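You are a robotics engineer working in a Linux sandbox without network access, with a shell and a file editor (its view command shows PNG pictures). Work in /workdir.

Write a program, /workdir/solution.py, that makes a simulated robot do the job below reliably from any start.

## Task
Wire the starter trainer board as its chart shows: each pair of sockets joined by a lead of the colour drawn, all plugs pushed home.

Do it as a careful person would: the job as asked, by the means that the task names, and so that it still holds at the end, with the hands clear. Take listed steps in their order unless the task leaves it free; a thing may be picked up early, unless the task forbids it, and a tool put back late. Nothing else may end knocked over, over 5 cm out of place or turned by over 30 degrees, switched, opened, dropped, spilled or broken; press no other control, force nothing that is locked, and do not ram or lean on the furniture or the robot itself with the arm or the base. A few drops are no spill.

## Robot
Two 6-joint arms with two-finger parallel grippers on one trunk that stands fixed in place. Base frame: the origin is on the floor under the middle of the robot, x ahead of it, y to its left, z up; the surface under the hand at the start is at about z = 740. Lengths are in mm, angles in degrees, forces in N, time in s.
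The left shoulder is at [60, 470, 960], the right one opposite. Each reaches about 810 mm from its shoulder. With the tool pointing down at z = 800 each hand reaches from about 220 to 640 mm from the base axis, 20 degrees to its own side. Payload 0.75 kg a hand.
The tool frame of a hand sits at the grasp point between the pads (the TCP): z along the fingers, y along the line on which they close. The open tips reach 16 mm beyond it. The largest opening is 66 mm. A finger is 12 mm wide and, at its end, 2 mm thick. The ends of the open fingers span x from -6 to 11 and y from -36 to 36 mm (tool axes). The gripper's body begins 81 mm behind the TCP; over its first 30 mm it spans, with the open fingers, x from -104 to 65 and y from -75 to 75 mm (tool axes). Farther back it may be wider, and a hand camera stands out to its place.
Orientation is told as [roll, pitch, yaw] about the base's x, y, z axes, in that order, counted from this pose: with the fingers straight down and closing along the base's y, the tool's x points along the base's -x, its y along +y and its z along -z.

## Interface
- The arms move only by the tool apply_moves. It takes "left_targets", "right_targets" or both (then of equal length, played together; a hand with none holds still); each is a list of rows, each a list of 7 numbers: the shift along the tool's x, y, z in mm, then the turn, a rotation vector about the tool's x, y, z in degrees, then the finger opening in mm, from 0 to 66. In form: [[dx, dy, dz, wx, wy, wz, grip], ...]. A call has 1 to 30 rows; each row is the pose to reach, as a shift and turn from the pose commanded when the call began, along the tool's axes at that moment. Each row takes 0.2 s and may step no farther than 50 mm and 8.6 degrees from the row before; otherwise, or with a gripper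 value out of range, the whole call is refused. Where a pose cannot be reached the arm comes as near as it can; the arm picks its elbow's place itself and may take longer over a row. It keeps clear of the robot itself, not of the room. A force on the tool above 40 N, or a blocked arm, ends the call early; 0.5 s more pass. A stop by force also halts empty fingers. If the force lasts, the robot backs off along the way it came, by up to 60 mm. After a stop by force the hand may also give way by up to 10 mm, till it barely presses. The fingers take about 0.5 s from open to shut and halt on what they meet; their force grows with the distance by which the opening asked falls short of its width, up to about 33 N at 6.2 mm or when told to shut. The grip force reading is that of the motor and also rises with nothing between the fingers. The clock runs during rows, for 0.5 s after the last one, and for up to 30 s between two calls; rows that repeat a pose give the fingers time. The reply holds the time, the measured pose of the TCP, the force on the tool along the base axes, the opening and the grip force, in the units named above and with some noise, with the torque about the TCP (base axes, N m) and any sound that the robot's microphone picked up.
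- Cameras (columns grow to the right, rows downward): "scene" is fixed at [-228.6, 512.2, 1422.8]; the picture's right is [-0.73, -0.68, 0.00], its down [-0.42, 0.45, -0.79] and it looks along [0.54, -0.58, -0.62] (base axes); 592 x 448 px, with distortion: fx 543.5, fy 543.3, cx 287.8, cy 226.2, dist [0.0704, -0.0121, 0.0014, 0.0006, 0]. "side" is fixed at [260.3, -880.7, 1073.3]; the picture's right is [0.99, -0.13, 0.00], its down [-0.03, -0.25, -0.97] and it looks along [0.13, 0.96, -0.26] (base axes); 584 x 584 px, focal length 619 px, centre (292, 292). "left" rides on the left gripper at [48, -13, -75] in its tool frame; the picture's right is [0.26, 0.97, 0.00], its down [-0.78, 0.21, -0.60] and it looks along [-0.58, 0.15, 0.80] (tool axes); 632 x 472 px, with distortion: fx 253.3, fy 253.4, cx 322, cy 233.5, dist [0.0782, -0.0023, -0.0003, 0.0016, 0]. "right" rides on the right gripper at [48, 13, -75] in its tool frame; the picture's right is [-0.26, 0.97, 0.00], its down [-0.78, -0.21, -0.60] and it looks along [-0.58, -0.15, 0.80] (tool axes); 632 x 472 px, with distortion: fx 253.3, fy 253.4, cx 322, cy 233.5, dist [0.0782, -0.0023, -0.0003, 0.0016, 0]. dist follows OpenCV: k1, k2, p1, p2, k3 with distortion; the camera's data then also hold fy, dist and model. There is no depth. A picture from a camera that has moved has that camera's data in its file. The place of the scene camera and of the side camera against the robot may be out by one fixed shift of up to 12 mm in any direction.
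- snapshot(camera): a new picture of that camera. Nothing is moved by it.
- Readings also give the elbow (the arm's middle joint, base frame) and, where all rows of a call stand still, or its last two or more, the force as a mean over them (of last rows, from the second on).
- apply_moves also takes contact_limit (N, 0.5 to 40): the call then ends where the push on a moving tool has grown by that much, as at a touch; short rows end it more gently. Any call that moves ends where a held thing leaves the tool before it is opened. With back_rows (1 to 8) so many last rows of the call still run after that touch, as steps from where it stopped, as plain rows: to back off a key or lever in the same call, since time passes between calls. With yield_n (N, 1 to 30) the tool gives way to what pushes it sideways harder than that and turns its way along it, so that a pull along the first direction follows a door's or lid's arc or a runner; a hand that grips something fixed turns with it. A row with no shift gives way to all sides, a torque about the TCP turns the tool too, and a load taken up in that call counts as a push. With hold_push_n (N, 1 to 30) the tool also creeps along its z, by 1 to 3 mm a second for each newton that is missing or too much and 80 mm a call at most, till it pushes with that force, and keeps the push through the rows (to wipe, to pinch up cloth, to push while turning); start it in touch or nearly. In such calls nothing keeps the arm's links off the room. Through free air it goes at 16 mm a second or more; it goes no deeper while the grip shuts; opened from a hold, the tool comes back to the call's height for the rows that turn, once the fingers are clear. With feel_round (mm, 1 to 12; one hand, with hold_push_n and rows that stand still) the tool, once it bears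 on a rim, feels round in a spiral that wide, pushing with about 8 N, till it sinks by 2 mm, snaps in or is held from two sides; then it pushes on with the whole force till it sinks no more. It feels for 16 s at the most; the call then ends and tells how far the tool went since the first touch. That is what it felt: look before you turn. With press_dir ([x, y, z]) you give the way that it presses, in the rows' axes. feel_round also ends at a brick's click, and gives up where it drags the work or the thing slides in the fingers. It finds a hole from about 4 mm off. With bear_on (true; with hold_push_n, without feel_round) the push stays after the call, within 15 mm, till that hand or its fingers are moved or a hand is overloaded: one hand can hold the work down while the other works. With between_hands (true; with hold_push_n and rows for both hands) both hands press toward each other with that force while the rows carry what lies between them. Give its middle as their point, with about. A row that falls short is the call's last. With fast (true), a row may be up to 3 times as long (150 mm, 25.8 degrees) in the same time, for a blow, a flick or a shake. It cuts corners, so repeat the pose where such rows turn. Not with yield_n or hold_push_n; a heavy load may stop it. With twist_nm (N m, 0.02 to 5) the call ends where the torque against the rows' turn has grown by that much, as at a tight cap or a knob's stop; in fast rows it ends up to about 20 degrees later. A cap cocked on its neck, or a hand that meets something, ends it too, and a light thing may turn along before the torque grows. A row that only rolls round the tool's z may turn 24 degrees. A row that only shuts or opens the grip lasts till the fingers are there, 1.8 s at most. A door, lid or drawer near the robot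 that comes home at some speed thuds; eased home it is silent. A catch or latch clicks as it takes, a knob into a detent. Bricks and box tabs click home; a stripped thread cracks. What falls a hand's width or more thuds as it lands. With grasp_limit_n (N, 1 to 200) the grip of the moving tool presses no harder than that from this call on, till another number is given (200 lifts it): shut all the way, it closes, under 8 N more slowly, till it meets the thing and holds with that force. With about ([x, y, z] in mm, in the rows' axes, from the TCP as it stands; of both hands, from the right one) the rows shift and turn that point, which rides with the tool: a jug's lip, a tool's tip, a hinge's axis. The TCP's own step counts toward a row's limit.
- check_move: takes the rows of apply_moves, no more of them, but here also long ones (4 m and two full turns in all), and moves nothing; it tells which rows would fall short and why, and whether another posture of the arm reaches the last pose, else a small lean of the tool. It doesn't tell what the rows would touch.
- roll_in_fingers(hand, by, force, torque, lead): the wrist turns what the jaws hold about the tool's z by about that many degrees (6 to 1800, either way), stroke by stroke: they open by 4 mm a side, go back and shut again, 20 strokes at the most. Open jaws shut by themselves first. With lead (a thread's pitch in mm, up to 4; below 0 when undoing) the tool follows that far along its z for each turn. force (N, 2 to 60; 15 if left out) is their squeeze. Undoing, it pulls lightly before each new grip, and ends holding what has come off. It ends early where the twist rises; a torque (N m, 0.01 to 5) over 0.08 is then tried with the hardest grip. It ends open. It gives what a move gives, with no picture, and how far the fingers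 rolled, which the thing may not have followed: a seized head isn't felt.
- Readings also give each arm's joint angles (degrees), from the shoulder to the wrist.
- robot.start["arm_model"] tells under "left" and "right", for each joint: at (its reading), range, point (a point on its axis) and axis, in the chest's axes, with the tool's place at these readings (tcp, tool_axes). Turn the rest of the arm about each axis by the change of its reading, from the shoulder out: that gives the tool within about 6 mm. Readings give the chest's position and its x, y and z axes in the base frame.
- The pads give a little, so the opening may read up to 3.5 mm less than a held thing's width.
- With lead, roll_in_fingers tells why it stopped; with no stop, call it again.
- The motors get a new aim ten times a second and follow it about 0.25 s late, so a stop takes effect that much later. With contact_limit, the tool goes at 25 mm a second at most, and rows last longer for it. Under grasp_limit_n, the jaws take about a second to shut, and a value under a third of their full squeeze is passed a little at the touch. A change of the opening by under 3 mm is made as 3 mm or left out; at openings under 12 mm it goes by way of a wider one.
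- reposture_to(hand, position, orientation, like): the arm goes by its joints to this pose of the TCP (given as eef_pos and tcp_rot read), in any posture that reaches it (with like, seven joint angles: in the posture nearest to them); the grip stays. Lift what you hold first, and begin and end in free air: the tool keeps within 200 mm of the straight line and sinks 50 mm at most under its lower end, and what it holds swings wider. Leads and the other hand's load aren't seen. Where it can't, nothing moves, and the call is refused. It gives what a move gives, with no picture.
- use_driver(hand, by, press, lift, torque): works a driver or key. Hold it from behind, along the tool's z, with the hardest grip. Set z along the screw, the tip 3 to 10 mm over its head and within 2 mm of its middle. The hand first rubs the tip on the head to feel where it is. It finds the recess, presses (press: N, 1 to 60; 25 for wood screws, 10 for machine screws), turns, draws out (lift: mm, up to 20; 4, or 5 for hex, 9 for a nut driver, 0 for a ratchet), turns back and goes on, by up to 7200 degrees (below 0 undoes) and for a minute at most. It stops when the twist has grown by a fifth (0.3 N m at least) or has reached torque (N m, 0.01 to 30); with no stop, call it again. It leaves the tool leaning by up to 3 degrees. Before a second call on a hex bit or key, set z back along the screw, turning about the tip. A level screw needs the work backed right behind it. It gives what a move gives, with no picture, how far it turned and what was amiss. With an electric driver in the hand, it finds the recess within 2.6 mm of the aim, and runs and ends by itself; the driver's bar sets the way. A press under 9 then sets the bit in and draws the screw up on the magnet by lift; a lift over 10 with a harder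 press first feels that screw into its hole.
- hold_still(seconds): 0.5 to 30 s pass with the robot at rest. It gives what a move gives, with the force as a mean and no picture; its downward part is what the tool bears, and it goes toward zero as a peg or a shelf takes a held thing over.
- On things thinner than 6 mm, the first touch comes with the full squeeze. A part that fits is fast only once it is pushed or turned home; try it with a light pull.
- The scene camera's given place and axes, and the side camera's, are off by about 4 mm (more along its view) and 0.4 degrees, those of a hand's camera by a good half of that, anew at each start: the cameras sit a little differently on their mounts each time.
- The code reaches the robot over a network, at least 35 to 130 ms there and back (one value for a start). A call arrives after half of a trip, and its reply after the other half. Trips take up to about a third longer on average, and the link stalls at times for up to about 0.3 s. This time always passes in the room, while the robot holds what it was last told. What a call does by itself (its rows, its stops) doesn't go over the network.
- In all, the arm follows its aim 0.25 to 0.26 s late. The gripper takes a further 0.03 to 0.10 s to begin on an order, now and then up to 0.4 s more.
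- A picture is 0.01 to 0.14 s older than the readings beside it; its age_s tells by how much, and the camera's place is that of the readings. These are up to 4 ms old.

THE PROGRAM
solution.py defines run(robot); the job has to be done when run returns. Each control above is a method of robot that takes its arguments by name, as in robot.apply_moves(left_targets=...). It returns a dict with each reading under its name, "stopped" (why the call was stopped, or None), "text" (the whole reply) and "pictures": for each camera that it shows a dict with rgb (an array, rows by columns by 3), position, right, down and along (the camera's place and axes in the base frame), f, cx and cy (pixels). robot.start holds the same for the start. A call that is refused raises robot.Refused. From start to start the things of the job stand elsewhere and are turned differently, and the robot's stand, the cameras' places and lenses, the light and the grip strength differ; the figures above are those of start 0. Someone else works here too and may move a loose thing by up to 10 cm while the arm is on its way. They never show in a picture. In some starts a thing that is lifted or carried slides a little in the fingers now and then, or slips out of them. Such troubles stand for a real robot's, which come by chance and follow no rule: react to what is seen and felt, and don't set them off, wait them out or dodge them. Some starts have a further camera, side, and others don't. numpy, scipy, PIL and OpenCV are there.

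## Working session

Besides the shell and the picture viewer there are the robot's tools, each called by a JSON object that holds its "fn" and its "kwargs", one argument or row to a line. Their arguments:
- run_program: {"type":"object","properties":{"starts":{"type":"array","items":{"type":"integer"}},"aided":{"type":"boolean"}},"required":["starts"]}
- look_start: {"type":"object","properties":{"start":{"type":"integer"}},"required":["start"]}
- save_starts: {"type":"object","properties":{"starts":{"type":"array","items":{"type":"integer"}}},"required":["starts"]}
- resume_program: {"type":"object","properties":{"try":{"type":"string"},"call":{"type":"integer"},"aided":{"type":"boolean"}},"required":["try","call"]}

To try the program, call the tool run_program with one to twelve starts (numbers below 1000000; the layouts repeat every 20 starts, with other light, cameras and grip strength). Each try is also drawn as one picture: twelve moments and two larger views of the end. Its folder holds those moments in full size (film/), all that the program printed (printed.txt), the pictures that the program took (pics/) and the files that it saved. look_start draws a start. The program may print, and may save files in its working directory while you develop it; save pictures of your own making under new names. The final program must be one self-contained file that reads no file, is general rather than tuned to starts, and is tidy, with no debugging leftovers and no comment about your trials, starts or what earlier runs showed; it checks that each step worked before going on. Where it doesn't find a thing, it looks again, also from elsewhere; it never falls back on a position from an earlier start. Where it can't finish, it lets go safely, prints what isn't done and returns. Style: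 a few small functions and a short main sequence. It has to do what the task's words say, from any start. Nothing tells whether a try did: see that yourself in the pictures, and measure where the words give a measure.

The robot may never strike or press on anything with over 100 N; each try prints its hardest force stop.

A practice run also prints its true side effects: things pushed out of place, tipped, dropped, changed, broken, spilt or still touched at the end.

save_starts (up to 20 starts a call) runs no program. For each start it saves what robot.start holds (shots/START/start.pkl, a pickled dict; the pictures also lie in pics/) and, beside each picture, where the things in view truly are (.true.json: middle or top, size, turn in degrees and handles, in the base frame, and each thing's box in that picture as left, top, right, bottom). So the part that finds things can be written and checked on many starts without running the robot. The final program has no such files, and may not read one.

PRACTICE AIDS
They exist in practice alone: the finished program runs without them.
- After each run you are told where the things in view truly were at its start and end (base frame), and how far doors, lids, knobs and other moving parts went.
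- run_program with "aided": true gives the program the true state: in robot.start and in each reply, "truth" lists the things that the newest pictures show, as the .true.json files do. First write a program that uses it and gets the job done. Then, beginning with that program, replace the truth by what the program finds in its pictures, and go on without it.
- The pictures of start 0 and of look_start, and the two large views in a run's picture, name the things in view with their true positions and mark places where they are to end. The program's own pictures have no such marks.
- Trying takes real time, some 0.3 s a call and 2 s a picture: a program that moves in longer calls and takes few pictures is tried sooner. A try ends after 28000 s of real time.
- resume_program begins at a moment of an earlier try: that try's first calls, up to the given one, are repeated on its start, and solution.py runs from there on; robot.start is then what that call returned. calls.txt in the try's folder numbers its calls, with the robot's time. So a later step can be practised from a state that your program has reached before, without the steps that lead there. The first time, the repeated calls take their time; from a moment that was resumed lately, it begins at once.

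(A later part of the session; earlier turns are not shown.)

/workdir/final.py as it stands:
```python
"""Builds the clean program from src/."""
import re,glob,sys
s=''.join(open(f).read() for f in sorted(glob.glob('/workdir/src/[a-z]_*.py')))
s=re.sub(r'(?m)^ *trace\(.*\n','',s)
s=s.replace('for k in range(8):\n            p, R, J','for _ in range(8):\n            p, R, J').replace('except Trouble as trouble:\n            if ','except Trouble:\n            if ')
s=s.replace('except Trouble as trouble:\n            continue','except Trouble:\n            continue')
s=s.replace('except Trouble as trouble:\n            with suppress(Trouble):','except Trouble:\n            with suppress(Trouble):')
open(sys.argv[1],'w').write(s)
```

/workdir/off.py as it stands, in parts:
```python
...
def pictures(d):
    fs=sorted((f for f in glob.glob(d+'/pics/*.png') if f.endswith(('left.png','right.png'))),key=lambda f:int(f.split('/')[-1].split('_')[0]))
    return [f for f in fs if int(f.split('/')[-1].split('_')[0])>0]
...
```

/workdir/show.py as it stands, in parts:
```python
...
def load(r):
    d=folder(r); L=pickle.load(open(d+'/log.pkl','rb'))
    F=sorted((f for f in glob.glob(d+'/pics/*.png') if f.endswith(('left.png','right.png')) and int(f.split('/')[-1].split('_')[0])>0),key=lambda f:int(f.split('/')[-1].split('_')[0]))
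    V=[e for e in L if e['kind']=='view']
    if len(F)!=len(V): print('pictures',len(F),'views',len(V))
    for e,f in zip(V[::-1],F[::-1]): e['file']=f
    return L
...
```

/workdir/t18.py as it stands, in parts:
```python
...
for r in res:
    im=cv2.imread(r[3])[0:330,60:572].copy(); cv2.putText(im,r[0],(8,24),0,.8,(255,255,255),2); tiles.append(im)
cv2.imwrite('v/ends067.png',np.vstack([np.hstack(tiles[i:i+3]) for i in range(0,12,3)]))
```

```bash
cd /workdir && cat > t20.py <<'EOF'
import sys,cv2,numpy as np,re
from off import pictures
d,k,out=sys.argv[1],int(sys.argv[2]),sys.argv[3]
c=[int(l.split()[0]) for l in open(d+'/calls.txt') if 'check_move' in l]
st=[c[0]]+[b for a,b in zip(c,c[1:]) if b-a>5]+[10**6]
fs=[f for f in pictures(d) if st[k]-3<=int(f.split('/')[-1].split('_')[0])<st[k+1]-3]
print(st[k],st[k+1],len(fs)); T=[]
for f in fs[:24]:
    im=cv2.resize(cv2.imread(f)[60:400,150:490],(250,250),interpolation=cv2.INTER_AREA); im=np.uint8(255*(im/255.)**.75)
    cv2.putText(im,f.split('/')[-1][:-4],(3,16),0,.55,(0,255,255),2); T.append(im)
T+=[0*T[0]]*(-len(T)%6); cv2.imwrite(out,np.vstack([np.hstack(T[i:i+6]) for i in range(0,len(T),6)]))
EOF
python t20.py runs/067_start750 4 v/a.png; python t20.py runs/067_start743 4 v/b.png
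```

```text
251 373 15
205 290 10
```

View /workdir/v/a.png

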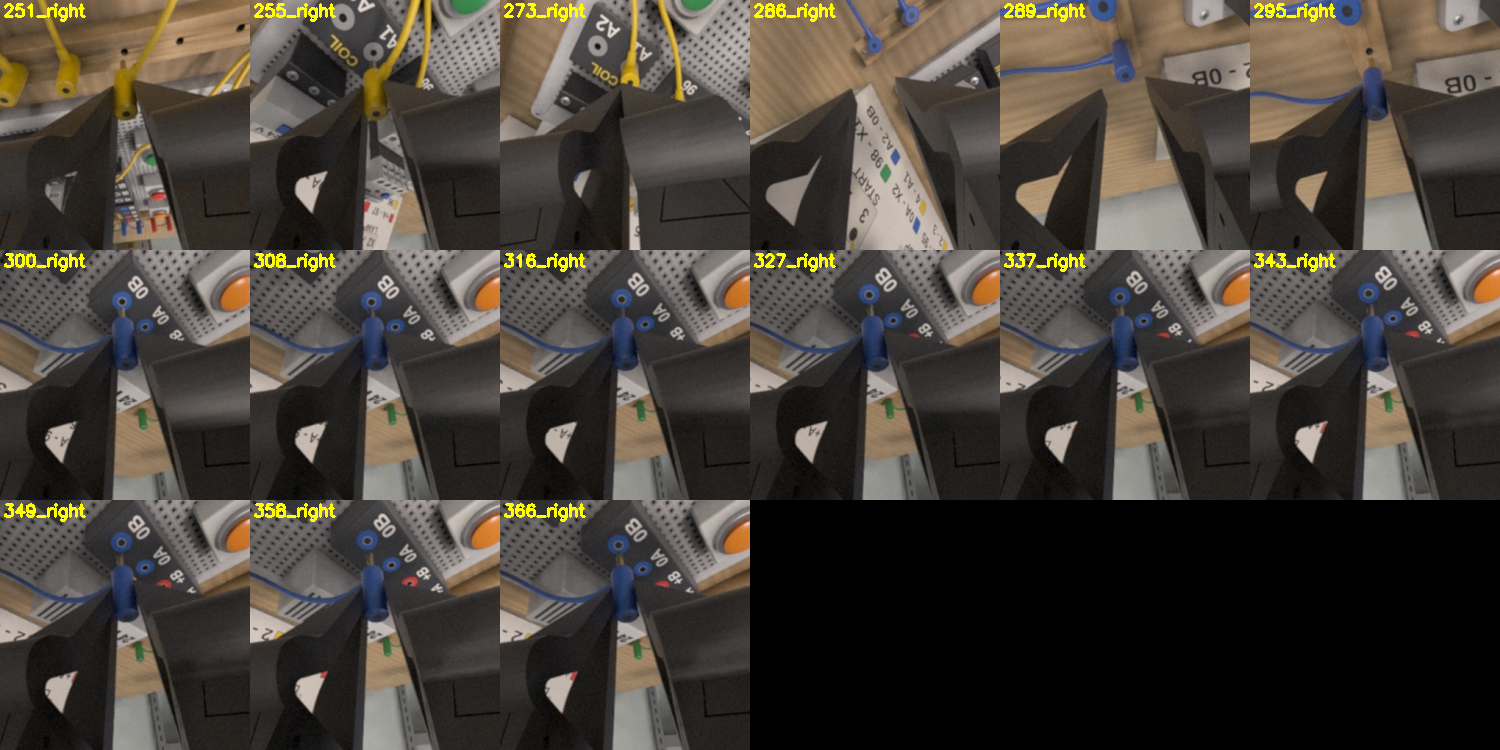

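View /workdir/v/b.png

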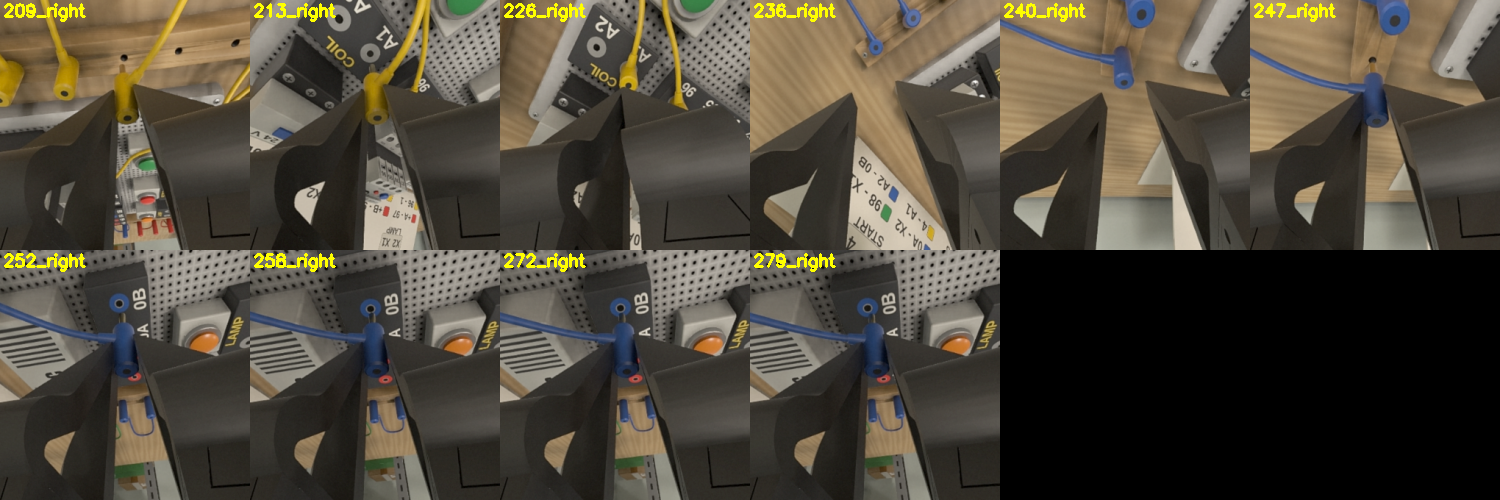

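```bash
cd /workdir && python - <<'EOF'
import glob,json,numpy as np
from off import pictures
for d in sorted(glob.glob('runs/067_*')):
    P=pictures(d)[18:-10]; runs=[]; last=None
    for f in P:
        j=json.load(open(f[:-4]+'.json')); p=np.array(j['position']); a=np.array(j['along'])
        if last is not None and np.linalg.norm(p-last[0])<16 and a@last[1]>.98: runs[-1]+=1
        else: runs.append(1)
        last=p,a
    print(d[-3:],'looks in a row from one place:',sorted([r for r in runs if r>1],reverse=True))
EOF
cmp solution.py runs/067_start751/solution.py && echo "same file as tried"; grep -nE "open\(|pickle|truth|trace\(|imwrite|#" solution.py; grep -n "^import\|^from" solution.py
```

```text
730 looks in a row from one place: [2, 2, 2, 2, 2, 2, 2, 2, 2, 2, 2, 2, 2, 2, 2, 2, 2, 2, 2]
741 looks in a row from one place: [2, 2, 2, 2, 2, 2, 2, 2, 2, 2, 2, 2, 2, 2, 2, 2, 2, 2]
742 looks in a row from one place: [3, 2, 2, 2, 2, 2, 2, 2, 2, 2, 2, 2, 2, 2, 2, 2]
743 looks in a row from one place: [5, 4, 2, 2, 2, 2, 2, 2, 2, 2, 2, 2, 2, 2, 2, 2, 2, 2]
744 looks in a row from one place: [2, 2, 2, 2, 2, 2, 2, 2, 2, 2, 2, 2, 2, 2, 2, 2]
745 looks in a row from one place: [6, 2, 2, 2, 2, 2, 2, 2, 2, 2, 2, 2, 2, 2, 2, 2, 2, 2, 2]
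746 looks in a row from one place: [4, 2, 2, 2, 2, 2, 2, 2, 2, 2, 2, 2, 2, 2, 2, 2, 2, 2]
747 looks in a row from one place: [3, 2, 2, 2, 2, 2, 2, 2, 2, 2, 2, 2, 2, 2, 2, 2]
748 looks in a row from one place: [2, 2, 2, 2, 2, 2, 2, 2, 2, 2, 2, 2, 2, 2, 2, 2, 2, 2, 2]
749 looks in a row from one place: [3, 2, 2, 2, 2, 2, 2, 2, 2, 2, 2, 2, 2, 2, 2, 2, 2, 2]
750 looks in a row from one place: [10, 5, 3, 2, 2, 2, 2, 2, 2, 2, 2, 2, 2, 2, 2, 2, 2, 2, 2]
751 looks in a row from one place: [4, 4, 2, 2, 2, 2, 2, 2, 2, 2, 2, 2, 2, 2, 2, 2, 2, 2, 2]
same file as tried
17:# The board's sockets in the order in which they are best filled: x and y from its middle, and the
18:# azimuth in which a cord leaves them clear of their neighbours and of the board's tall parts.
26:AHEAD = np.array([330, 0, SOCKET_Z])    # the middle of the area that is searched for the board
27:RADIUS, HOLE, BOOT_AT, BODY, PIN = 6., 2.2, 21., 30., 16.    # of a plug; the boot is counted from its top
28:LEAN, TWIST = 15, 12    # of the hand that holds a plug
29:NIB = UP * 16    # the fingertips in the tool's frame
31:HUE_CARE = {'red': 1.5, 'yellow': 2, 'green': .8, 'blue': .8}    # red and yellow are near to wood
32:FULL_INK = {'red': .14, 'yellow': .2, 'green': .07, 'blue': .08}    # the tint of a line on the chart
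39:# ---------------------------------------------------------------- geometry
151:# ---------------------------------------------------------------- the arms
157:    STIFFNESS = np.array([1.2, 4, 4, 1, 1.5, 1])    # N m a degree
158:    DROOP = np.array([0, -.22, .12, 0, -.1, 0])    # degrees for each 100 mm of reach
172:        self.errors = np.zeros(15)    # joint offsets, shift and turn of the camera's mount, shift of the shoulder
372:# ---------------------------------------------------------------- seeing
484:    axis: np.ndarray    # from the pin to the top
485:    boot: np.ndarray    # the way the cord leaves
608:# ---------------------------------------------------------------- the bench
624:        self.board = np.r_[AHEAD[:2], 0]    # x, y and turn, to be fitted
625:        self.sights = {arm: [] for arm in self.arms}    # (view, sockets, their pixels)
733:# ---------------------------------------------------------------- the steps
2:import copy
3:from contextlib import suppress
4:from dataclasses import dataclass, replace
5:from functools import lru_cache, partial
6:from itertools import combinations, islice, product
8:import cv2
9:import numpy as np
10:from scipy import ndimage
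11:from scipy.optimize import least_squares
12:from scipy.spatial import cKDTree
13:from scipy.spatial.transform import Rotation
```

```bash
cd /workdir && python - <<'EOF'
import ast,re,collections
src=open('solution.py').read(); t=ast.parse(src)
loads=collections.Counter([n.id for n in ast.walk(t) if isinstance(n,ast.Name) and isinstance(n.ctx,ast.Load)]+[n.attr for n in ast.walk(t) if isinstance(n,ast.Attribute) and isinstance(n.ctx,ast.Load)])
names=[(a.asname or a.name) for n in ast.walk(t) if isinstance(n,(ast.Import,ast.ImportFrom)) for a in n.names]+[n.name for n in ast.walk(t) if isinstance(n,(ast.FunctionDef,ast.ClassDef))]+[n.id for n in ast.walk(t) if isinstance(n,ast.Name) and isinstance(n.ctx,ast.Store) and n.id.isupper()]+[n.attr for n in ast.walk(t) if isinstance(n,ast.Attribute) and isinstance(n.ctx,ast.Store)]
print('unused globals/attrs:',sorted({n for n in names if not loads[n]}))
for f in ast.walk(t):
    if isinstance(f,ast.FunctionDef):
        L={n.id for n in ast.walk(f) if isinstance(n,ast.Name) and isinstance(n.ctx,ast.Load)}
        S={n.id for n in ast.walk(f) if isinstance(n,ast.Name) and isinstance(n.ctx,ast.Store)}|{a.arg for a in f.args.args}|{h.name for h in ast.walk(f) if isinstance(h,ast.ExceptHandler) and h.name}
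        if S-L-{'_','self'}: print(f.name,S-L-{'_','self'})
EOF
```

```text
unused globals/attrs: ['__init__', 'partial', 'run']
```

```bash
cd /workdir && sed -i 's/^from functools import lru_cache, partial$/from functools import lru_cache/' src/a_geom.py && python final.py solution.py && cp solution.py clean68.py && diff clean66.py solution.py; python -c "import solution; print('imports')"
```

```text
5c5
< from functools import lru_cache, partial
---
> from functools import lru_cache
imports
```

{"fn": "run_program", "kwargs": {
  "starts": [752,753,754,755,756,757,758,759,760,761,762,763]
}}

```text
start 752: the program ran to its end; ended at 1064 s after 753 calls; force stops 0; side effects: none; picture: runs/068_start752/film.png
truly, at the start (base frame, mm): red patch lead middle [237.0, 323.0, 750.0]; red banana plug middle [219.0, 220.0, 769.0], turned 180.0 degrees; red banana plug middle [255.0, 220.0, 769.0], turned 180.0 degrees; red patch lead middle [309.0, 323.0, 750.0]; red banana plug middle [291.0, 220.0, 769.0], turned 180.0 degrees; red banana plug middle [327.0, 220.0, 769.0], turned 180.0 degrees; blue patch lead middle [381.0, 323.0, 750.0]; blue banana plug middle [363.0, 220.0, 769.0], turned 180.0 degrees; blue banana plug middle [399.0, 220.0, 769.0], turned 180.0 degrees; green patch lead middle [453.0, 323.0, 750.0]; green banana plug middle [435.0, 220.0, 769.0], turned 180.0 degrees; green banana plug middle [471.0, 220.0, 769.0], turned 180.0 degrees; yellow patch lead middle [237.0, -323.0, 750.0]; yellow banana plug middle [219.0, -220.0, 769.0], turned 0.0 degrees; yellow banana plug middle [255.0, -220.0, 769.0], turned 0.0 degrees; yellow patch lead middle [309.0, -323.0, 750.0]
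truly, at the end (base frame, mm): red patch lead middle [286.0, 112.0, 766.0]; red banana plug middle [374.0, 18.0, 785.0], turned -98.0 degrees; red banana plug middle [374.0, 148.0, 785.0], turned -140.0 degrees; red patch lead middle [284.0, 29.0, 775.0]; red banana plug middle [374.0, -38.0, 785.0], turned -73.0 degrees; red banana plug middle [374.0, 120.0, 785.0], turned -42.0 degrees; blue patch lead middle [359.0, 181.0, 786.0]; blue banana plug middle [270.0, 125.0, 785.0], turned 159.0 degrees; blue banana plug middle [374.0, 92.0, 785.0], turned -152.0 degrees; green patch lead middle [369.0, 130.0, 783.0]; green banana plug middle [270.0, 95.0, 785.0], turned 122.0 degrees; green banana plug middle [374.0, -10.0, 785.0], turned 150.0 degrees; yellow patch lead middle [271.0, -127.0, 766.0]; yellow banana plug middle [270.0, -15.0, 785.0], turned -18.0 degrees; yellow banana plug middle [374.0, -66.0, 785.0], turned -46.0 degrees; yellow patch lead middle [298.0, -208.0, 770.0]

start 753: the program ran to its end; ended at 987 s after 721 calls; force stops 0; side effects: none; picture: runs/068_start753/film.png
truly, at the start (base frame, mm): red patch lead middle [237.0, 323.0, 750.0]; red banana plug middle [219.0, 220.0, 769.0], turned -180.0 degrees; red banana plug middle [255.0, 220.0, 769.0], turned 180.0 degrees; red patch lead middle [309.0, 323.0, 750.0]; red banana plug middle [291.0, 220.0, 769.0], turned -180.0 degrees; red banana plug middle [327.0, 220.0, 769.0], turned 180.0 degrees; blue patch lead middle [381.0, 323.0, 750.0]; blue banana plug middle [363.0, 220.0, 769.0], turned -180.0 degrees; blue banana plug middle [399.0, 220.0, 769.0], turned 180.0 degrees; green patch lead middle [453.0, 323.0, 750.0]; green banana plug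 middle [435.0, 220.0, 769.0], turned -180.0 degrees; green banana plug middle [471.0, 220.0, 769.0], turned 180.0 degrees; yellow patch lead middle [237.0, -323.0, 750.0]; yellow banana plug middle [219.0, -220.0, 769.0], turned 0.0 degrees; yellow banana plug middle [255.0, -220.0, 769.0], turned 0.0 degrees; yellow patch lead middle [309.0, -323.0, 750.0]
truly, at the end (base frame, mm): red patch lead middle [282.0, 111.0, 766.0]; red banana plug middle [374.0, 18.0, 785.0], turned -104.0 degrees; red banana plug middle [374.0, 148.0, 785.0], turned -128.0 degrees; red patch lead middle [284.0, 29.0, 775.0]; red banana plug middle [374.0, -38.0, 785.0], turned -73.0 degrees; red banana plug middle [374.0, 120.0, 785.0], turned -41.0 degrees; blue patch lead middle [358.0, 188.0, 784.0]; blue banana plug middle [270.0, 125.0, 785.0], turned 157.0 degrees; blue banana plug middle [374.0, 92.0, 785.0], turned -152.0 degrees; green patch lead middle [369.0, 130.0, 780.0]; green banana plug middle [270.0, 95.0, 785.0], turned 121.0 degrees; green banana plug middle [374.0, -10.0, 785.0], turned 154.0 degrees; yellow patch lead middle [266.0, -123.0, 766.0]; yellow banana plug middle [270.0, -15.0, 785.0], turned -30.0 degrees; yellow banana plug middle [374.0, -66.0, 785.0], turned -48.0 degrees; yellow patch lead middle [297.0, -206.0, 770.0]

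start 754: the program ran to its end; ended at 981 s after 728 calls; force stops 0; side effects: none; picture: runs/068_start754/film.png
truly, at the start (base frame, mm): red patch lead middle [237.0, 323.0, 750.0]; red banana plug middle [219.0, 220.0, 769.0], turned 180.0 degrees; red banana plug middle [255.0, 220.0, 769.0], turned 180.0 degrees; red patch lead middle [309.0, 323.0, 750.0]; red banana plug middle [291.0, 220.0, 769.0], turned 180.0 degrees; red banana plug middle [327.0, 220.0, 769.0], turned 180.0 degrees; blue patch lead middle [381.0, 323.0, 750.0]; blue banana plug middle [363.0, 220.0, 769.0], turned 180.0 degrees; blue banana plug middle [399.0, 220.0, 769.0], turned 180.0 degrees; green patch lead middle [453.0, 323.0, 750.0]; green banana plug middle [435.0, 220.0, 769.0], turned 180.0 degrees; green banana plug middle [471.0, 220.0, 769.0], turned 180.0 degrees; yellow patch lead middle [237.0, -323.0, 750.0]; yellow banana plug middle [219.0, -220.0, 769.0], turned 0.0 degrees; yellow banana plug middle [255.0, -220.0, 769.0], turned 0.0 degrees; yellow patch lead middle [309.0, -323.0, 750.0]
truly, at the end (base frame, mm): red patch lead middle [286.0, 114.0, 765.0]; red banana plug middle [374.0, 18.0, 785.0], turned -103.0 degrees; red banana plug middle [374.0, 148.0, 785.0], turned -140.0 degrees; red patch lead middle [284.0, 29.0, 775.0]; red banana plug middle [374.0, -38.0, 785.0], turned -73.0 degrees; red banana plug middle [374.0, 120.0, 785.0], turned -41.0 degrees; blue patch lead middle [360.0, 182.0, 785.0]; blue banana plug middle [270.0, 125.0, 785.0], turned 158.0 degrees; blue banana plug middle [374.0, 92.0, 785.0], turned -151.0 degrees; green patch lead middle [371.0, 129.0, 783.0]; green banana plug middle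 [270.0, 95.0, 785.0], turned 119.0 degrees; green banana plug middle [374.0, -10.0, 785.0], turned 151.0 degrees; yellow patch lead middle [269.0, -125.0, 765.0]; yellow banana plug middle [270.0, -15.0, 785.0], turned -26.0 degrees; yellow banana plug middle [374.0, -66.0, 785.0], turned -47.0 degrees; yellow patch lead middle [298.0, -207.0, 771.0]

start 755: the program ran to its end; ended at 955 s after 702 calls; force stops 0; side effects: none; picture: runs/068_start755/film.png
truly, at the start (base frame, mm): red patch lead middle [237.0, 323.0, 750.0]; red banana plug middle [219.0, 220.0, 769.0], turned -180.0 degrees; red banana plug middle [255.0, 220.0, 769.0], turned 180.0 degrees; red patch lead middle [309.0, 323.0, 750.0]; red banana plug middle [291.0, 220.0, 769.0], turned -180.0 degrees; red banana plug middle [327.0, 220.0, 769.0], turned 180.0 degrees; blue patch lead middle [381.0, 323.0, 750.0]; blue banana plug middle [363.0, 220.0, 769.0], turned -180.0 degrees; blue banana plug middle [399.0, 220.0, 769.0], turned 180.0 degrees; green patch lead middle [453.0, 323.0, 750.0]; green banana plug middle [435.0, 220.0, 769.0], turned -180.0 degrees; green banana plug middle [471.0, 220.0, 769.0], turned 180.0 degrees; yellow patch lead middle [237.0, -323.0, 750.0]; yellow banana plug middle [219.0, -220.0, 769.0], turned 0.0 degrees; yellow banana plug middle [255.0, -220.0, 769.0], turned 0.0 degrees; yellow patch lead middle [309.0, -323.0, 750.0]
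truly, at the end (base frame, mm): red patch lead middle [281.0, 103.0, 766.0]; red banana plug middle [374.0, 18.0, 785.0], turned -86.0 degrees; red banana plug middle [374.0, 148.0, 785.0], turned -126.0 degrees; red patch lead middle [286.0, 28.0, 775.0]; red banana plug middle [374.0, -38.0, 785.0], turned -73.0 degrees; red banana plug middle [374.0, 120.0, 785.0], turned -34.0 degrees; blue patch lead middle [357.0, 189.0, 783.0]; blue banana plug middle [270.0, 125.0, 785.0], turned 161.0 degrees; blue banana plug middle [374.0, 92.0, 785.0], turned -152.0 degrees; green patch lead middle [369.0, 130.0, 780.0]; green banana plug middle [270.0, 95.0, 785.0], turned 121.0 degrees; green banana plug middle [374.0, -10.0, 785.0], turned 155.0 degrees; yellow patch lead middle [272.0, -127.0, 766.0]; yellow banana plug middle [270.0, -15.0, 785.0], turned -18.0 degrees; yellow banana plug middle [374.0, -66.0, 785.0], turned -46.0 degrees; yellow patch lead middle [298.0, -207.0, 770.0]

start 756: the program ran to its end; ended at 1014 s after 777 calls; force stops 0; side effects: none; picture: runs/068_start756/film.png
truly, at the start (base frame, mm): red patch lead middle [237.0, 323.0, 750.0]; red banana plug middle [219.0, 220.0, 769.0], turned 180.0 degrees; red banana plug middle [255.0, 220.0, 769.0], turned 180.0 degrees; red patch lead middle [309.0, 323.0, 750.0]; red banana plug middle [291.0, 220.0, 769.0], turned 180.0 degrees; red banana plug middle [327.0, 220.0, 769.0], turned 180.0 degrees; blue patch lead middle [381.0, 323.0, 750.0]; blue banana plug middle [363.0, 220.0, 769.0], turned 180.0 degrees; blue banana plug middle [399.0, 220.0, 769.0], turned 180.0 degrees; green patch lead middle [453.0, 323.0, 750.0]; green banana plug middle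 [435.0, 220.0, 769.0], turned 180.0 degrees; green banana plug middle [471.0, 220.0, 769.0], turned 180.0 degrees; yellow patch lead middle [237.0, -323.0, 750.0]; yellow banana plug middle [219.0, -220.0, 769.0], turned 0.0 degrees; yellow banana plug middle [255.0, -220.0, 769.0], turned 0.0 degrees; yellow patch lead middle [309.0, -323.0, 750.0]
truly, at the end (base frame, mm): red patch lead middle [281.0, 100.0, 770.0]; red banana plug middle [374.0, 18.0, 785.0], turned -81.0 degrees; red banana plug middle [374.0, 148.0, 785.0], turned -129.0 degrees; red patch lead middle [284.0, 29.0, 778.0]; red banana plug middle [374.0, -38.0, 785.0], turned -73.0 degrees; red banana plug middle [374.0, 120.0, 785.0], turned -40.0 degrees; blue patch lead middle [359.0, 186.0, 784.0]; blue banana plug middle [270.0, 125.0, 785.0], turned 159.0 degrees; blue banana plug middle [374.0, 92.0, 785.0], turned -152.0 degrees; green patch lead middle [370.0, 129.0, 781.0]; green banana plug middle [270.0, 95.0, 785.0], turned 121.0 degrees; green banana plug middle [374.0, -10.0, 785.0], turned 148.0 degrees; yellow patch lead middle [271.0, -127.0, 766.0]; yellow banana plug middle [270.0, -15.0, 785.0], turned -17.0 degrees; yellow banana plug middle [374.0, -66.0, 785.0], turned -46.0 degrees; yellow patch lead middle [299.0, -208.0, 770.0]

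start 757: the program ran to its end; ended at 983 s after 743 calls; force stops 0; side effects: none; picture: runs/068_start757/film.png
truly, at the start (base frame, mm): red patch lead middle [237.0, 323.0, 750.0]; red banana plug middle [219.0, 220.0, 769.0], turned -180.0 degrees; red banana plug middle [255.0, 220.0, 769.0], turned 180.0 degrees; red patch lead middle [309.0, 323.0, 750.0]; red banana plug middle [291.0, 220.0, 769.0], turned -180.0 degrees; red banana plug middle [327.0, 220.0, 769.0], turned 180.0 degrees; blue patch lead middle [381.0, 323.0, 750.0]; blue banana plug middle [363.0, 220.0, 769.0], turned -180.0 degrees; blue banana plug middle [399.0, 220.0, 769.0], turned 180.0 degrees; green patch lead middle [453.0, 323.0, 750.0]; green banana plug middle [435.0, 220.0, 769.0], turned -180.0 degrees; green banana plug middle [471.0, 220.0, 769.0], turned 180.0 degrees; yellow patch lead middle [237.0, -323.0, 750.0]; yellow banana plug middle [219.0, -220.0, 769.0], turned 0.0 degrees; yellow banana plug middle [255.0, -220.0, 769.0], turned 0.0 degrees; yellow patch lead middle [309.0, -323.0, 750.0]
truly, at the end (base frame, mm): red patch lead middle [286.0, 111.0, 766.0]; red banana plug middle [374.0, 18.0, 785.0], turned -92.0 degrees; red banana plug middle [374.0, 148.0, 785.0], turned -139.0 degrees; red patch lead middle [287.0, 28.0, 775.0]; red banana plug middle [374.0, -38.0, 785.0], turned -73.0 degrees; red banana plug middle [374.0, 120.0, 785.0], turned -33.0 degrees; blue patch lead middle [359.0, 183.0, 785.0]; blue banana plug middle [270.0, 125.0, 785.0], turned 158.0 degrees; blue banana plug middle [374.0, 92.0, 785.0], turned -152.0 degrees; green patch lead middle [372.0, 128.0, 782.0]; green banana plug middle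 [270.0, 95.0, 785.0], turned 119.0 degrees; green banana plug middle [374.0, -10.0, 785.0], turned 149.0 degrees; yellow patch lead middle [269.0, -125.0, 765.0]; yellow banana plug middle [270.0, -15.0, 785.0], turned -26.0 degrees; yellow banana plug middle [374.0, -66.0, 785.0], turned -48.0 degrees; yellow patch lead middle [299.0, -208.0, 770.0]

start 758: the program ran to its end; ended at 1027 s after 770 calls; force stops 0; side effects: none; picture: runs/068_start758/film.png
truly, at the start (base frame, mm): red patch lead middle [237.0, 323.0, 750.0]; red banana plug middle [219.0, 220.0, 769.0], turned 180.0 degrees; red banana plug middle [255.0, 220.0, 769.0], turned 180.0 degrees; red patch lead middle [309.0, 323.0, 750.0]; red banana plug middle [291.0, 220.0, 769.0], turned 180.0 degrees; red banana plug middle [327.0, 220.0, 769.0], turned 180.0 degrees; blue patch lead middle [381.0, 323.0, 750.0]; blue banana plug middle [363.0, 220.0, 769.0], turned 180.0 degrees; blue banana plug middle [399.0, 220.0, 769.0], turned 180.0 degrees; green patch lead middle [453.0, 323.0, 750.0]; green banana plug middle [435.0, 220.0, 769.0], turned 180.0 degrees; green banana plug middle [471.0, 220.0, 769.0], turned 180.0 degrees; yellow patch lead middle [237.0, -323.0, 750.0]; yellow banana plug middle [219.0, -220.0, 769.0], turned 0.0 degrees; yellow banana plug middle [255.0, -220.0, 769.0], turned 0.0 degrees; yellow patch lead middle [309.0, -323.0, 750.0]
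truly, at the end (base frame, mm): red patch lead middle [282.0, 109.0, 766.0]; red banana plug middle [374.0, 18.0, 785.0], turned -99.0 degrees; red banana plug middle [374.0, 148.0, 785.0], turned -128.0 degrees; red patch lead middle [287.0, 28.0, 776.0]; red banana plug middle [374.0, -38.0, 785.0], turned -73.0 degrees; red banana plug middle [374.0, 120.0, 785.0], turned -32.0 degrees; blue patch lead middle [358.0, 184.0, 783.0]; blue banana plug middle [270.0, 125.0, 785.0], turned 159.0 degrees; blue banana plug middle [374.0, 92.0, 785.0], turned -152.0 degrees; green patch lead middle [369.0, 130.0, 780.0]; green banana plug middle [270.0, 95.0, 785.0], turned 117.0 degrees; green banana plug middle [374.0, -10.0, 785.0], turned 155.0 degrees; yellow patch lead middle [267.0, -124.0, 766.0]; yellow banana plug middle [270.0, -15.0, 785.0], turned -29.0 degrees; yellow banana plug middle [374.0, -66.0, 785.0], turned -48.0 degrees; yellow patch lead middle [297.0, -208.0, 771.0]

start 759: the program ran to its end; ended at 998 s after 745 calls; force stops 0; side effects: none; picture: runs/068_start759/film.png
truly, at the start (base frame, mm): red patch lead middle [237.0, 323.0, 750.0]; red banana plug middle [219.0, 220.0, 769.0], turned -180.0 degrees; red banana plug middle [255.0, 220.0, 769.0], turned 180.0 degrees; red patch lead middle [309.0, 323.0, 750.0]; red banana plug middle [291.0, 220.0, 769.0], turned -180.0 degrees; red banana plug middle [327.0, 220.0, 769.0], turned 180.0 degrees; blue patch lead middle [381.0, 323.0, 750.0]; blue banana plug middle [363.0, 220.0, 769.0], turned -180.0 degrees; blue banana plug middle [399.0, 220.0, 769.0], turned 180.0 degrees; green patch lead middle [453.0, 323.0, 750.0]; green banana plug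 middle [435.0, 220.0, 769.0], turned -180.0 degrees; green banana plug middle [471.0, 220.0, 769.0], turned 180.0 degrees; yellow patch lead middle [237.0, -323.0, 750.0]; yellow banana plug middle [219.0, -220.0, 769.0], turned 0.0 degrees; yellow banana plug middle [255.0, -220.0, 769.0], turned 0.0 degrees; yellow patch lead middle [309.0, -323.0, 750.0]
truly, at the end (base frame, mm): red patch lead middle [286.0, 114.0, 765.0]; red banana plug middle [374.0, 18.0, 785.0], turned -103.0 degrees; red banana plug middle [374.0, 148.0, 785.0], turned -141.0 degrees; red patch lead middle [288.0, 28.0, 775.0]; red banana plug middle [374.0, -38.0, 785.0], turned -72.0 degrees; red banana plug middle [374.0, 120.0, 785.0], turned -30.0 degrees; blue patch lead middle [359.0, 181.0, 783.0]; blue banana plug middle [270.0, 125.0, 785.0], turned 159.0 degrees; blue banana plug middle [374.0, 92.0, 785.0], turned -154.0 degrees; green patch lead middle [370.0, 130.0, 782.0]; green banana plug middle [270.0, 95.0, 785.0], turned 122.0 degrees; green banana plug middle [374.0, -10.0, 785.0], turned 151.0 degrees; yellow patch lead middle [268.0, -124.0, 765.0]; yellow banana plug middle [270.0, -15.0, 785.0], turned -27.0 degrees; yellow banana plug middle [374.0, -66.0, 785.0], turned -46.0 degrees; yellow patch lead middle [297.0, -207.0, 770.0]

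start 760: the program ran to its end; ended at 1008 s after 715 calls; force stops 0; side effects: none; picture: runs/068_start760/film.png
truly, at the start (base frame, mm): red patch lead middle [237.0, 323.0, 750.0]; red banana plug middle [219.0, 220.0, 769.0], turned 180.0 degrees; red banana plug middle [255.0, 220.0, 769.0], turned 180.0 degrees; red patch lead middle [309.0, 323.0, 750.0]; red banana plug middle [291.0, 220.0, 769.0], turned 180.0 degrees; red banana plug middle [327.0, 220.0, 769.0], turned 180.0 degrees; blue patch lead middle [381.0, 323.0, 750.0]; blue banana plug middle [363.0, 220.0, 769.0], turned 180.0 degrees; blue banana plug middle [399.0, 220.0, 769.0], turned 180.0 degrees; green patch lead middle [453.0, 323.0, 750.0]; green banana plug middle [435.0, 220.0, 769.0], turned 180.0 degrees; green banana plug middle [471.0, 220.0, 769.0], turned 180.0 degrees; yellow patch lead middle [237.0, -323.0, 750.0]; yellow banana plug middle [219.0, -220.0, 769.0], turned 0.0 degrees; yellow banana plug middle [255.0, -220.0, 769.0], turned 0.0 degrees; yellow patch lead middle [309.0, -323.0, 750.0]
truly, at the end (base frame, mm): red patch lead middle [286.0, 113.0, 766.0]; red banana plug middle [374.0, 18.0, 785.0], turned -102.0 degrees; red banana plug middle [374.0, 148.0, 785.0], turned -140.0 degrees; red patch lead middle [288.0, 28.0, 775.0]; red banana plug middle [374.0, -38.0, 785.0], turned -75.0 degrees; red banana plug middle [374.0, 120.0, 785.0], turned -30.0 degrees; blue patch lead middle [359.0, 181.0, 785.0]; blue banana plug middle [270.0, 125.0, 785.0], turned 160.0 degrees; blue banana plug middle [374.0, 92.0, 785.0], turned -152.0 degrees; green patch lead middle [369.0, 129.0, 783.0]; green banana plug middle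 [270.0, 95.0, 785.0], turned 119.0 degrees; green banana plug middle [374.0, -10.0, 785.0], turned 147.0 degrees; yellow patch lead middle [270.0, -126.0, 766.0]; yellow banana plug middle [270.0, -15.0, 785.0], turned -19.0 degrees; yellow banana plug middle [374.0, -66.0, 785.0], turned -46.0 degrees; yellow patch lead middle [299.0, -208.0, 770.0]

start 761: the program ran to its end; ended at 1034 s after 775 calls; force stops 0; side effects: none; picture: runs/068_start761/film.png
truly, at the start (base frame, mm): red patch lead middle [237.0, 323.0, 750.0]; red banana plug middle [219.0, 220.0, 769.0], turned 180.0 degrees; red banana plug middle [255.0, 220.0, 769.0], turned 180.0 degrees; red patch lead middle [309.0, 323.0, 750.0]; red banana plug middle [291.0, 220.0, 769.0], turned 180.0 degrees; red banana plug middle [327.0, 220.0, 769.0], turned 180.0 degrees; blue patch lead middle [381.0, 323.0, 750.0]; blue banana plug middle [363.0, 220.0, 769.0], turned 180.0 degrees; blue banana plug middle [399.0, 220.0, 769.0], turned 180.0 degrees; green patch lead middle [453.0, 323.0, 750.0]; green banana plug middle [435.0, 220.0, 769.0], turned 180.0 degrees; green banana plug middle [471.0, 220.0, 769.0], turned 180.0 degrees; yellow patch lead middle [237.0, -323.0, 750.0]; yellow banana plug middle [219.0, -220.0, 769.0], turned 0.0 degrees; yellow banana plug middle [255.0, -220.0, 769.0], turned 0.0 degrees; yellow patch lead middle [309.0, -323.0, 750.0]
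truly, at the end (base frame, mm): red patch lead middle [288.0, 111.0, 766.0]; red banana plug middle [374.0, 18.0, 785.0], turned -88.0 degrees; red banana plug middle [374.0, 148.0, 785.0], turned -144.0 degrees; red patch lead middle [284.0, 29.0, 776.0]; red banana plug middle [374.0, -38.0, 785.0], turned -71.0 degrees; red banana plug middle [374.0, 120.0, 785.0], turned -41.0 degrees; blue patch lead middle [358.0, 183.0, 781.0]; blue banana plug middle [270.0, 125.0, 785.0], turned 158.0 degrees; blue banana plug middle [374.0, 92.0, 785.0], turned -152.0 degrees; green patch lead middle [367.0, 130.0, 779.0]; green banana plug middle [270.0, 95.0, 785.0], turned 120.0 degrees; green banana plug middle [374.0, -10.0, 785.0], turned 150.0 degrees; yellow patch lead middle [269.0, -125.0, 765.0]; yellow banana plug middle [270.0, -15.0, 785.0], turned -25.0 degrees; yellow banana plug middle [374.0, -66.0, 785.0], turned -45.0 degrees; yellow patch lead middle [295.0, -207.0, 771.0]

start 762: the program ran to its end; ended at 1009 s after 719 calls; force stops 0; side effects: none; picture: runs/068_start762/film.png
truly, at the start (base frame, mm): red patch lead middle [237.0, 323.0, 750.0]; red banana plug middle [219.0, 220.0, 769.0], turned 180.0 degrees; red banana plug middle [255.0, 220.0, 769.0], turned 180.0 degrees; red patch lead middle [309.0, 323.0, 750.0]; red banana plug middle [291.0, 220.0, 769.0], turned 180.0 degrees; red banana plug middle [327.0, 220.0, 769.0], turned 180.0 degrees; blue patch lead middle [381.0, 323.0, 750.0]; blue banana plug middle [363.0, 220.0, 769.0], turned 180.0 degrees; blue banana plug middle [399.0, 220.0, 769.0], turned 180.0 degrees; green patch lead middle [453.0, 323.0, 750.0]; green banana plug middle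 [435.0, 220.0, 769.0], turned 180.0 degrees; green banana plug middle [471.0, 220.0, 769.0], turned 180.0 degrees; yellow patch lead middle [237.0, -323.0, 750.0]; yellow banana plug middle [219.0, -220.0, 769.0], turned 0.0 degrees; yellow banana plug middle [255.0, -220.0, 769.0], turned 0.0 degrees; yellow patch lead middle [309.0, -323.0, 750.0]
truly, at the end (base frame, mm): red patch lead middle [285.0, 113.0, 765.0]; red banana plug middle [374.0, 18.0, 785.0], turned -102.0 degrees; red banana plug middle [374.0, 148.0, 785.0], turned -138.0 degrees; red patch lead middle [286.0, 28.0, 776.0]; red banana plug middle [374.0, -38.0, 785.0], turned -74.0 degrees; red banana plug middle [374.0, 120.0, 785.0], turned -32.0 degrees; blue patch lead middle [359.0, 179.0, 785.0]; blue banana plug middle [270.0, 125.0, 785.0], turned 159.0 degrees; blue banana plug middle [374.0, 92.0, 785.0], turned -152.0 degrees; green patch lead middle [369.0, 130.0, 783.0]; green banana plug middle [270.0, 95.0, 785.0], turned 123.0 degrees; green banana plug middle [374.0, -10.0, 785.0], turned 153.0 degrees; yellow patch lead middle [268.0, -125.0, 765.0]; yellow banana plug middle [270.0, -15.0, 785.0], turned -27.0 degrees; yellow banana plug middle [374.0, -66.0, 785.0], turned -46.0 degrees; yellow patch lead middle [298.0, -208.0, 770.0]

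start 763: the program ran to its end; ended at 1078 s after 748 calls; force stops 0; side effects: none; picture: runs/068_start763/film.png
truly, at the start (base frame, mm): red patch lead middle [237.0, 323.0, 750.0]; red banana plug middle [219.0, 220.0, 769.0], turned 180.0 degrees; red banana plug middle [255.0, 220.0, 769.0], turned 180.0 degrees; red patch lead middle [309.0, 323.0, 750.0]; red banana plug middle [291.0, 220.0, 769.0], turned 180.0 degrees; red banana plug middle [327.0, 220.0, 769.0], turned 180.0 degrees; blue patch lead middle [381.0, 323.0, 750.0]; blue banana plug middle [363.0, 220.0, 769.0], turned 180.0 degrees; blue banana plug middle [399.0, 220.0, 769.0], turned 180.0 degrees; green patch lead middle [453.0, 323.0, 750.0]; green banana plug middle [435.0, 220.0, 769.0], turned 180.0 degrees; green banana plug middle [471.0, 220.0, 769.0], turned 180.0 degrees; yellow patch lead middle [237.0, -323.0, 750.0]; yellow banana plug middle [219.0, -220.0, 769.0], turned 0.0 degrees; yellow banana plug middle [255.0, -220.0, 769.0], turned 0.0 degrees; yellow patch lead middle [309.0, -323.0, 750.0]
truly, at the end (base frame, mm): red patch lead middle [281.0, 106.0, 765.0]; red banana plug middle [374.0, 18.0, 785.0], turned -98.0 degrees; red banana plug middle [374.0, 148.0, 785.0], turned -124.0 degrees; red patch lead middle [287.0, 28.0, 775.0]; red banana plug middle [374.0, -38.0, 785.0], turned -73.0 degrees; red banana plug middle [374.0, 120.0, 785.0], turned -33.0 degrees; blue patch lead middle [358.0, 185.0, 783.0]; blue banana plug middle [270.0, 125.0, 785.0], turned 158.0 degrees; blue banana plug middle [374.0, 92.0, 785.0], turned -151.0 degrees; green patch lead middle [368.0, 130.0, 780.0]; green banana plug middle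 [270.0, 95.0, 785.0], turned 123.0 degrees; green banana plug middle [374.0, -10.0, 785.0], turned 151.0 degrees; yellow patch lead middle [266.0, -123.0, 765.0]; yellow banana plug middle [270.0, -15.0, 785.0], turned -32.0 degrees; yellow banana plug middle [374.0, -66.0, 785.0], turned -47.0 degrees; yellow patch lead middle [298.0, -208.0, 770.0]
```

```bash
cd /workdir && cmp solution.py runs/068_start763/solution.py && echo "same file as tried"; wc -c runs/068_*/printed.txt | tail -1; sed -i "s#'v/ends067.png'#f'v/ends{sys.argv[1]}.png'#; s/r\[3\])\[0:330,60:572\]/r[4])[0:330,60:572]/" t18.py; OMP_NUM_THREADS=1 timeout 500 python t18.py 068; python - <<'EOF'
import glob,json,numpy as np
from off import pictures
for d in sorted(glob.glob('runs/068_*')):
    P=pictures(d)[18:-10]; runs=[]; last=None
    for f in P:
        j=json.load(open(f[:-4]+'.json')); p=np.array(j['position']); a=np.array(j['along'])
        if last is not None and np.linalg.norm(p-last[0])<16 and a@last[1]>.98: runs[-1]+=1
        else: runs.append(1)
        last=p,a
    c=[int(l.split()[0]) for l in open(d+'/calls.txt') if 'check_move' in l]
    gaps=[b-a for a,b in zip(c,c[1:]) if b-a>5]
    print(d[-3:],'looks',len(P),'most in a row from one place',sorted(runs)[-3:],'grasps',len(gaps)+1,'most calls for a plug',max(gaps))
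EOF
```

```text
same file as tried
0 total
        4   A1   0B   A2    3    2    1   96   97   +A   95   +B   X2   0A   X1   98
752   -0.1  0.2  0.3 -0.7 -0.1  0.1  0.1  1.7  0.7  0.7  0.8  0.2 -0.3  1.0 -0.3  0.9  least score 0.24
753   -0.4 -0.1 -2.5 -0.8 -0.4 -0.6 -0.8  0.1 -0.3 -0.8  0.0 -0.2 -1.3 -1.8 -0.5 -0.2  least score 0.22
754   -0.3  1.0 -1.5 -0.8 -0.4 -0.2 -0.1  0.9 -0.2  0.0 -0.1  0.0 -0.4 -0.9 -0.2 -0.2  least score 0.24
755   -1.0 -0.2 -1.3 -0.8  0.2  0.4  0.3  0.6  0.1 -0.9  0.3  0.0  0.2 -0.5  0.7  0.5  least score 0.22
756    0.8  0.7 -0.2  0.4  0.2  0.7  0.6  2.0  1.2  0.3  1.3  1.3 -0.1  0.6  0.2  1.3  least score 0.23
757   -0.2  0.3 -0.3 -0.5 -0.2  0.1  0.2  0.3  0.7 -0.2  0.5  0.6 -0.1 -0.2  0.0  0.3  least score 0.25
758    0.3  0.3 -1.7 -0.2 -0.7 -0.3 -0.4  0.0 -0.7 -1.3 -0.4 -0.9 -0.4 -1.8 -0.4 -0.5  least score 0.24
759    0.3  0.2 -0.5 -0.3 -0.2  0.1  0.4  1.0  0.3 -0.2  0.7 -0.7 -0.7 -1.2 -0.2  0.8  least score 0.25
760    0.2  0.4 -1.0 -0.7  0.2  0.1  0.3  0.8  0.6  0.3  0.8  0.2 -0.3 -0.1 -0.4  0.8  least score 0.23
761   -0.1  0.8 -0.3 -0.7  0.0 -0.1  0.2  0.2  0.2  0.1  0.4  0.7 -0.4  0.3 -0.4  0.2  least score 0.21
762   -0.4  0.5  0.8 -0.2 -0.2 -0.4  0.4  0.3  1.4 -0.9  1.7 -0.5 -0.7  0.4 -0.3  1.6  least score 0.22
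763    0.0  0.9 -0.5 -0.7  0.1 -0.4  0.4  1.2  1.6  0.1  1.3  1.0 -1.0  0.4 -1.0  1.2  least score 0.25
752 looks 84 most in a row from one place [2, 2, 3] grasps 16 most calls for a plug 58
753 looks 82 most in a row from one place [2, 2, 3] grasps 16 most calls for a plug 48
754 looks 85 most in a row from one place [2, 2, 3] grasps 16 most calls for a plug 54
755 looks 82 most in a row from one place [2, 2, 2] grasps 16 most calls for a plug 49
756 looks 86 most in a row from one place [2, 2, 4] grasps 16 most calls for a plug 54
757 looks 82 most in a row from one place [2, 2, 2] grasps 16 most calls for a plug 51
758 looks 84 most in a row from one place [2, 3, 3] grasps 16 most calls for a plug 50
759 looks 82 most in a row from one place [2, 2, 2] grasps 16 most calls for a plug 49
760 looks 83 most in a row from one place [2, 2, 3] grasps 16 most calls for a plug 44
761 looks 85 most in a row from one place [2, 2, 4] grasps 16 most calls for a plug 50
762 looks 82 most in a row from one place [2, 2, 2] grasps 16 most calls for a plug 49
763 looks 85 most in a row from one place [2, 2, 3] grasps 16 most calls for a plug 57
```

View /workdir/v/ends068.png

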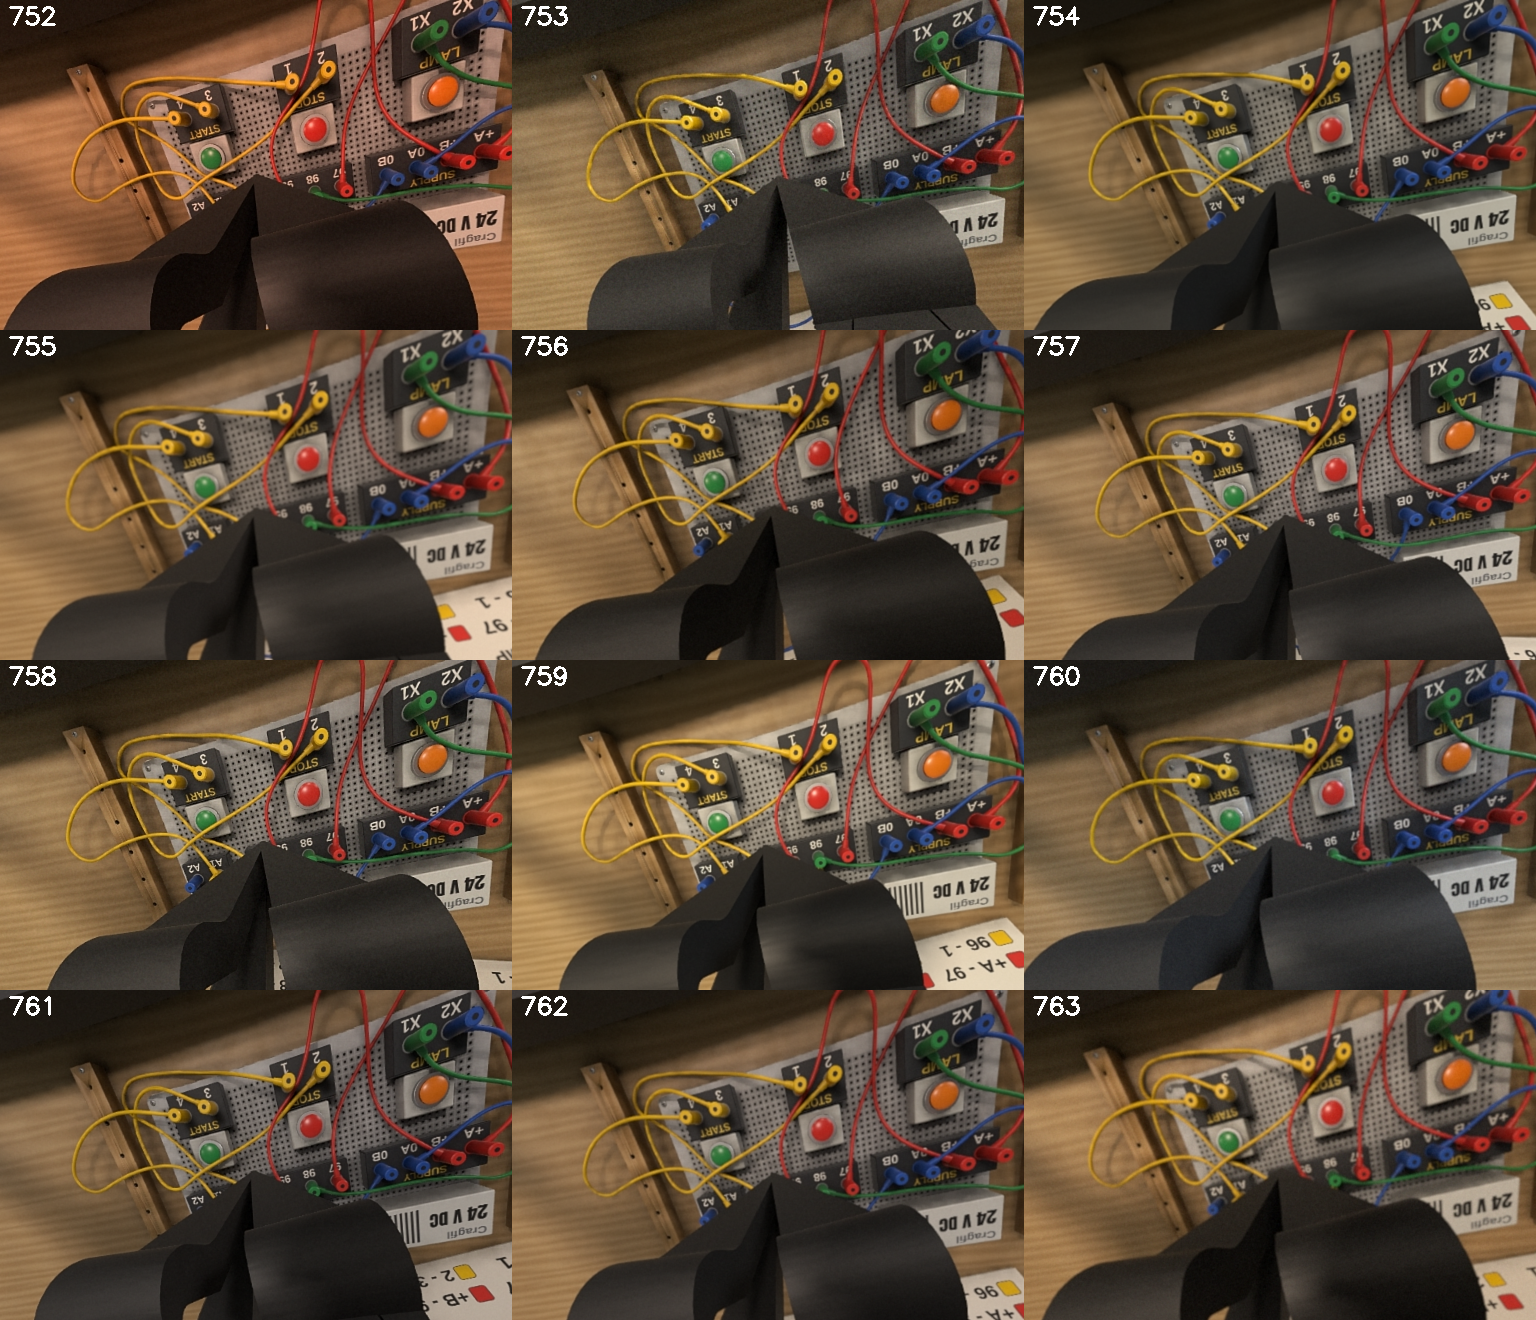

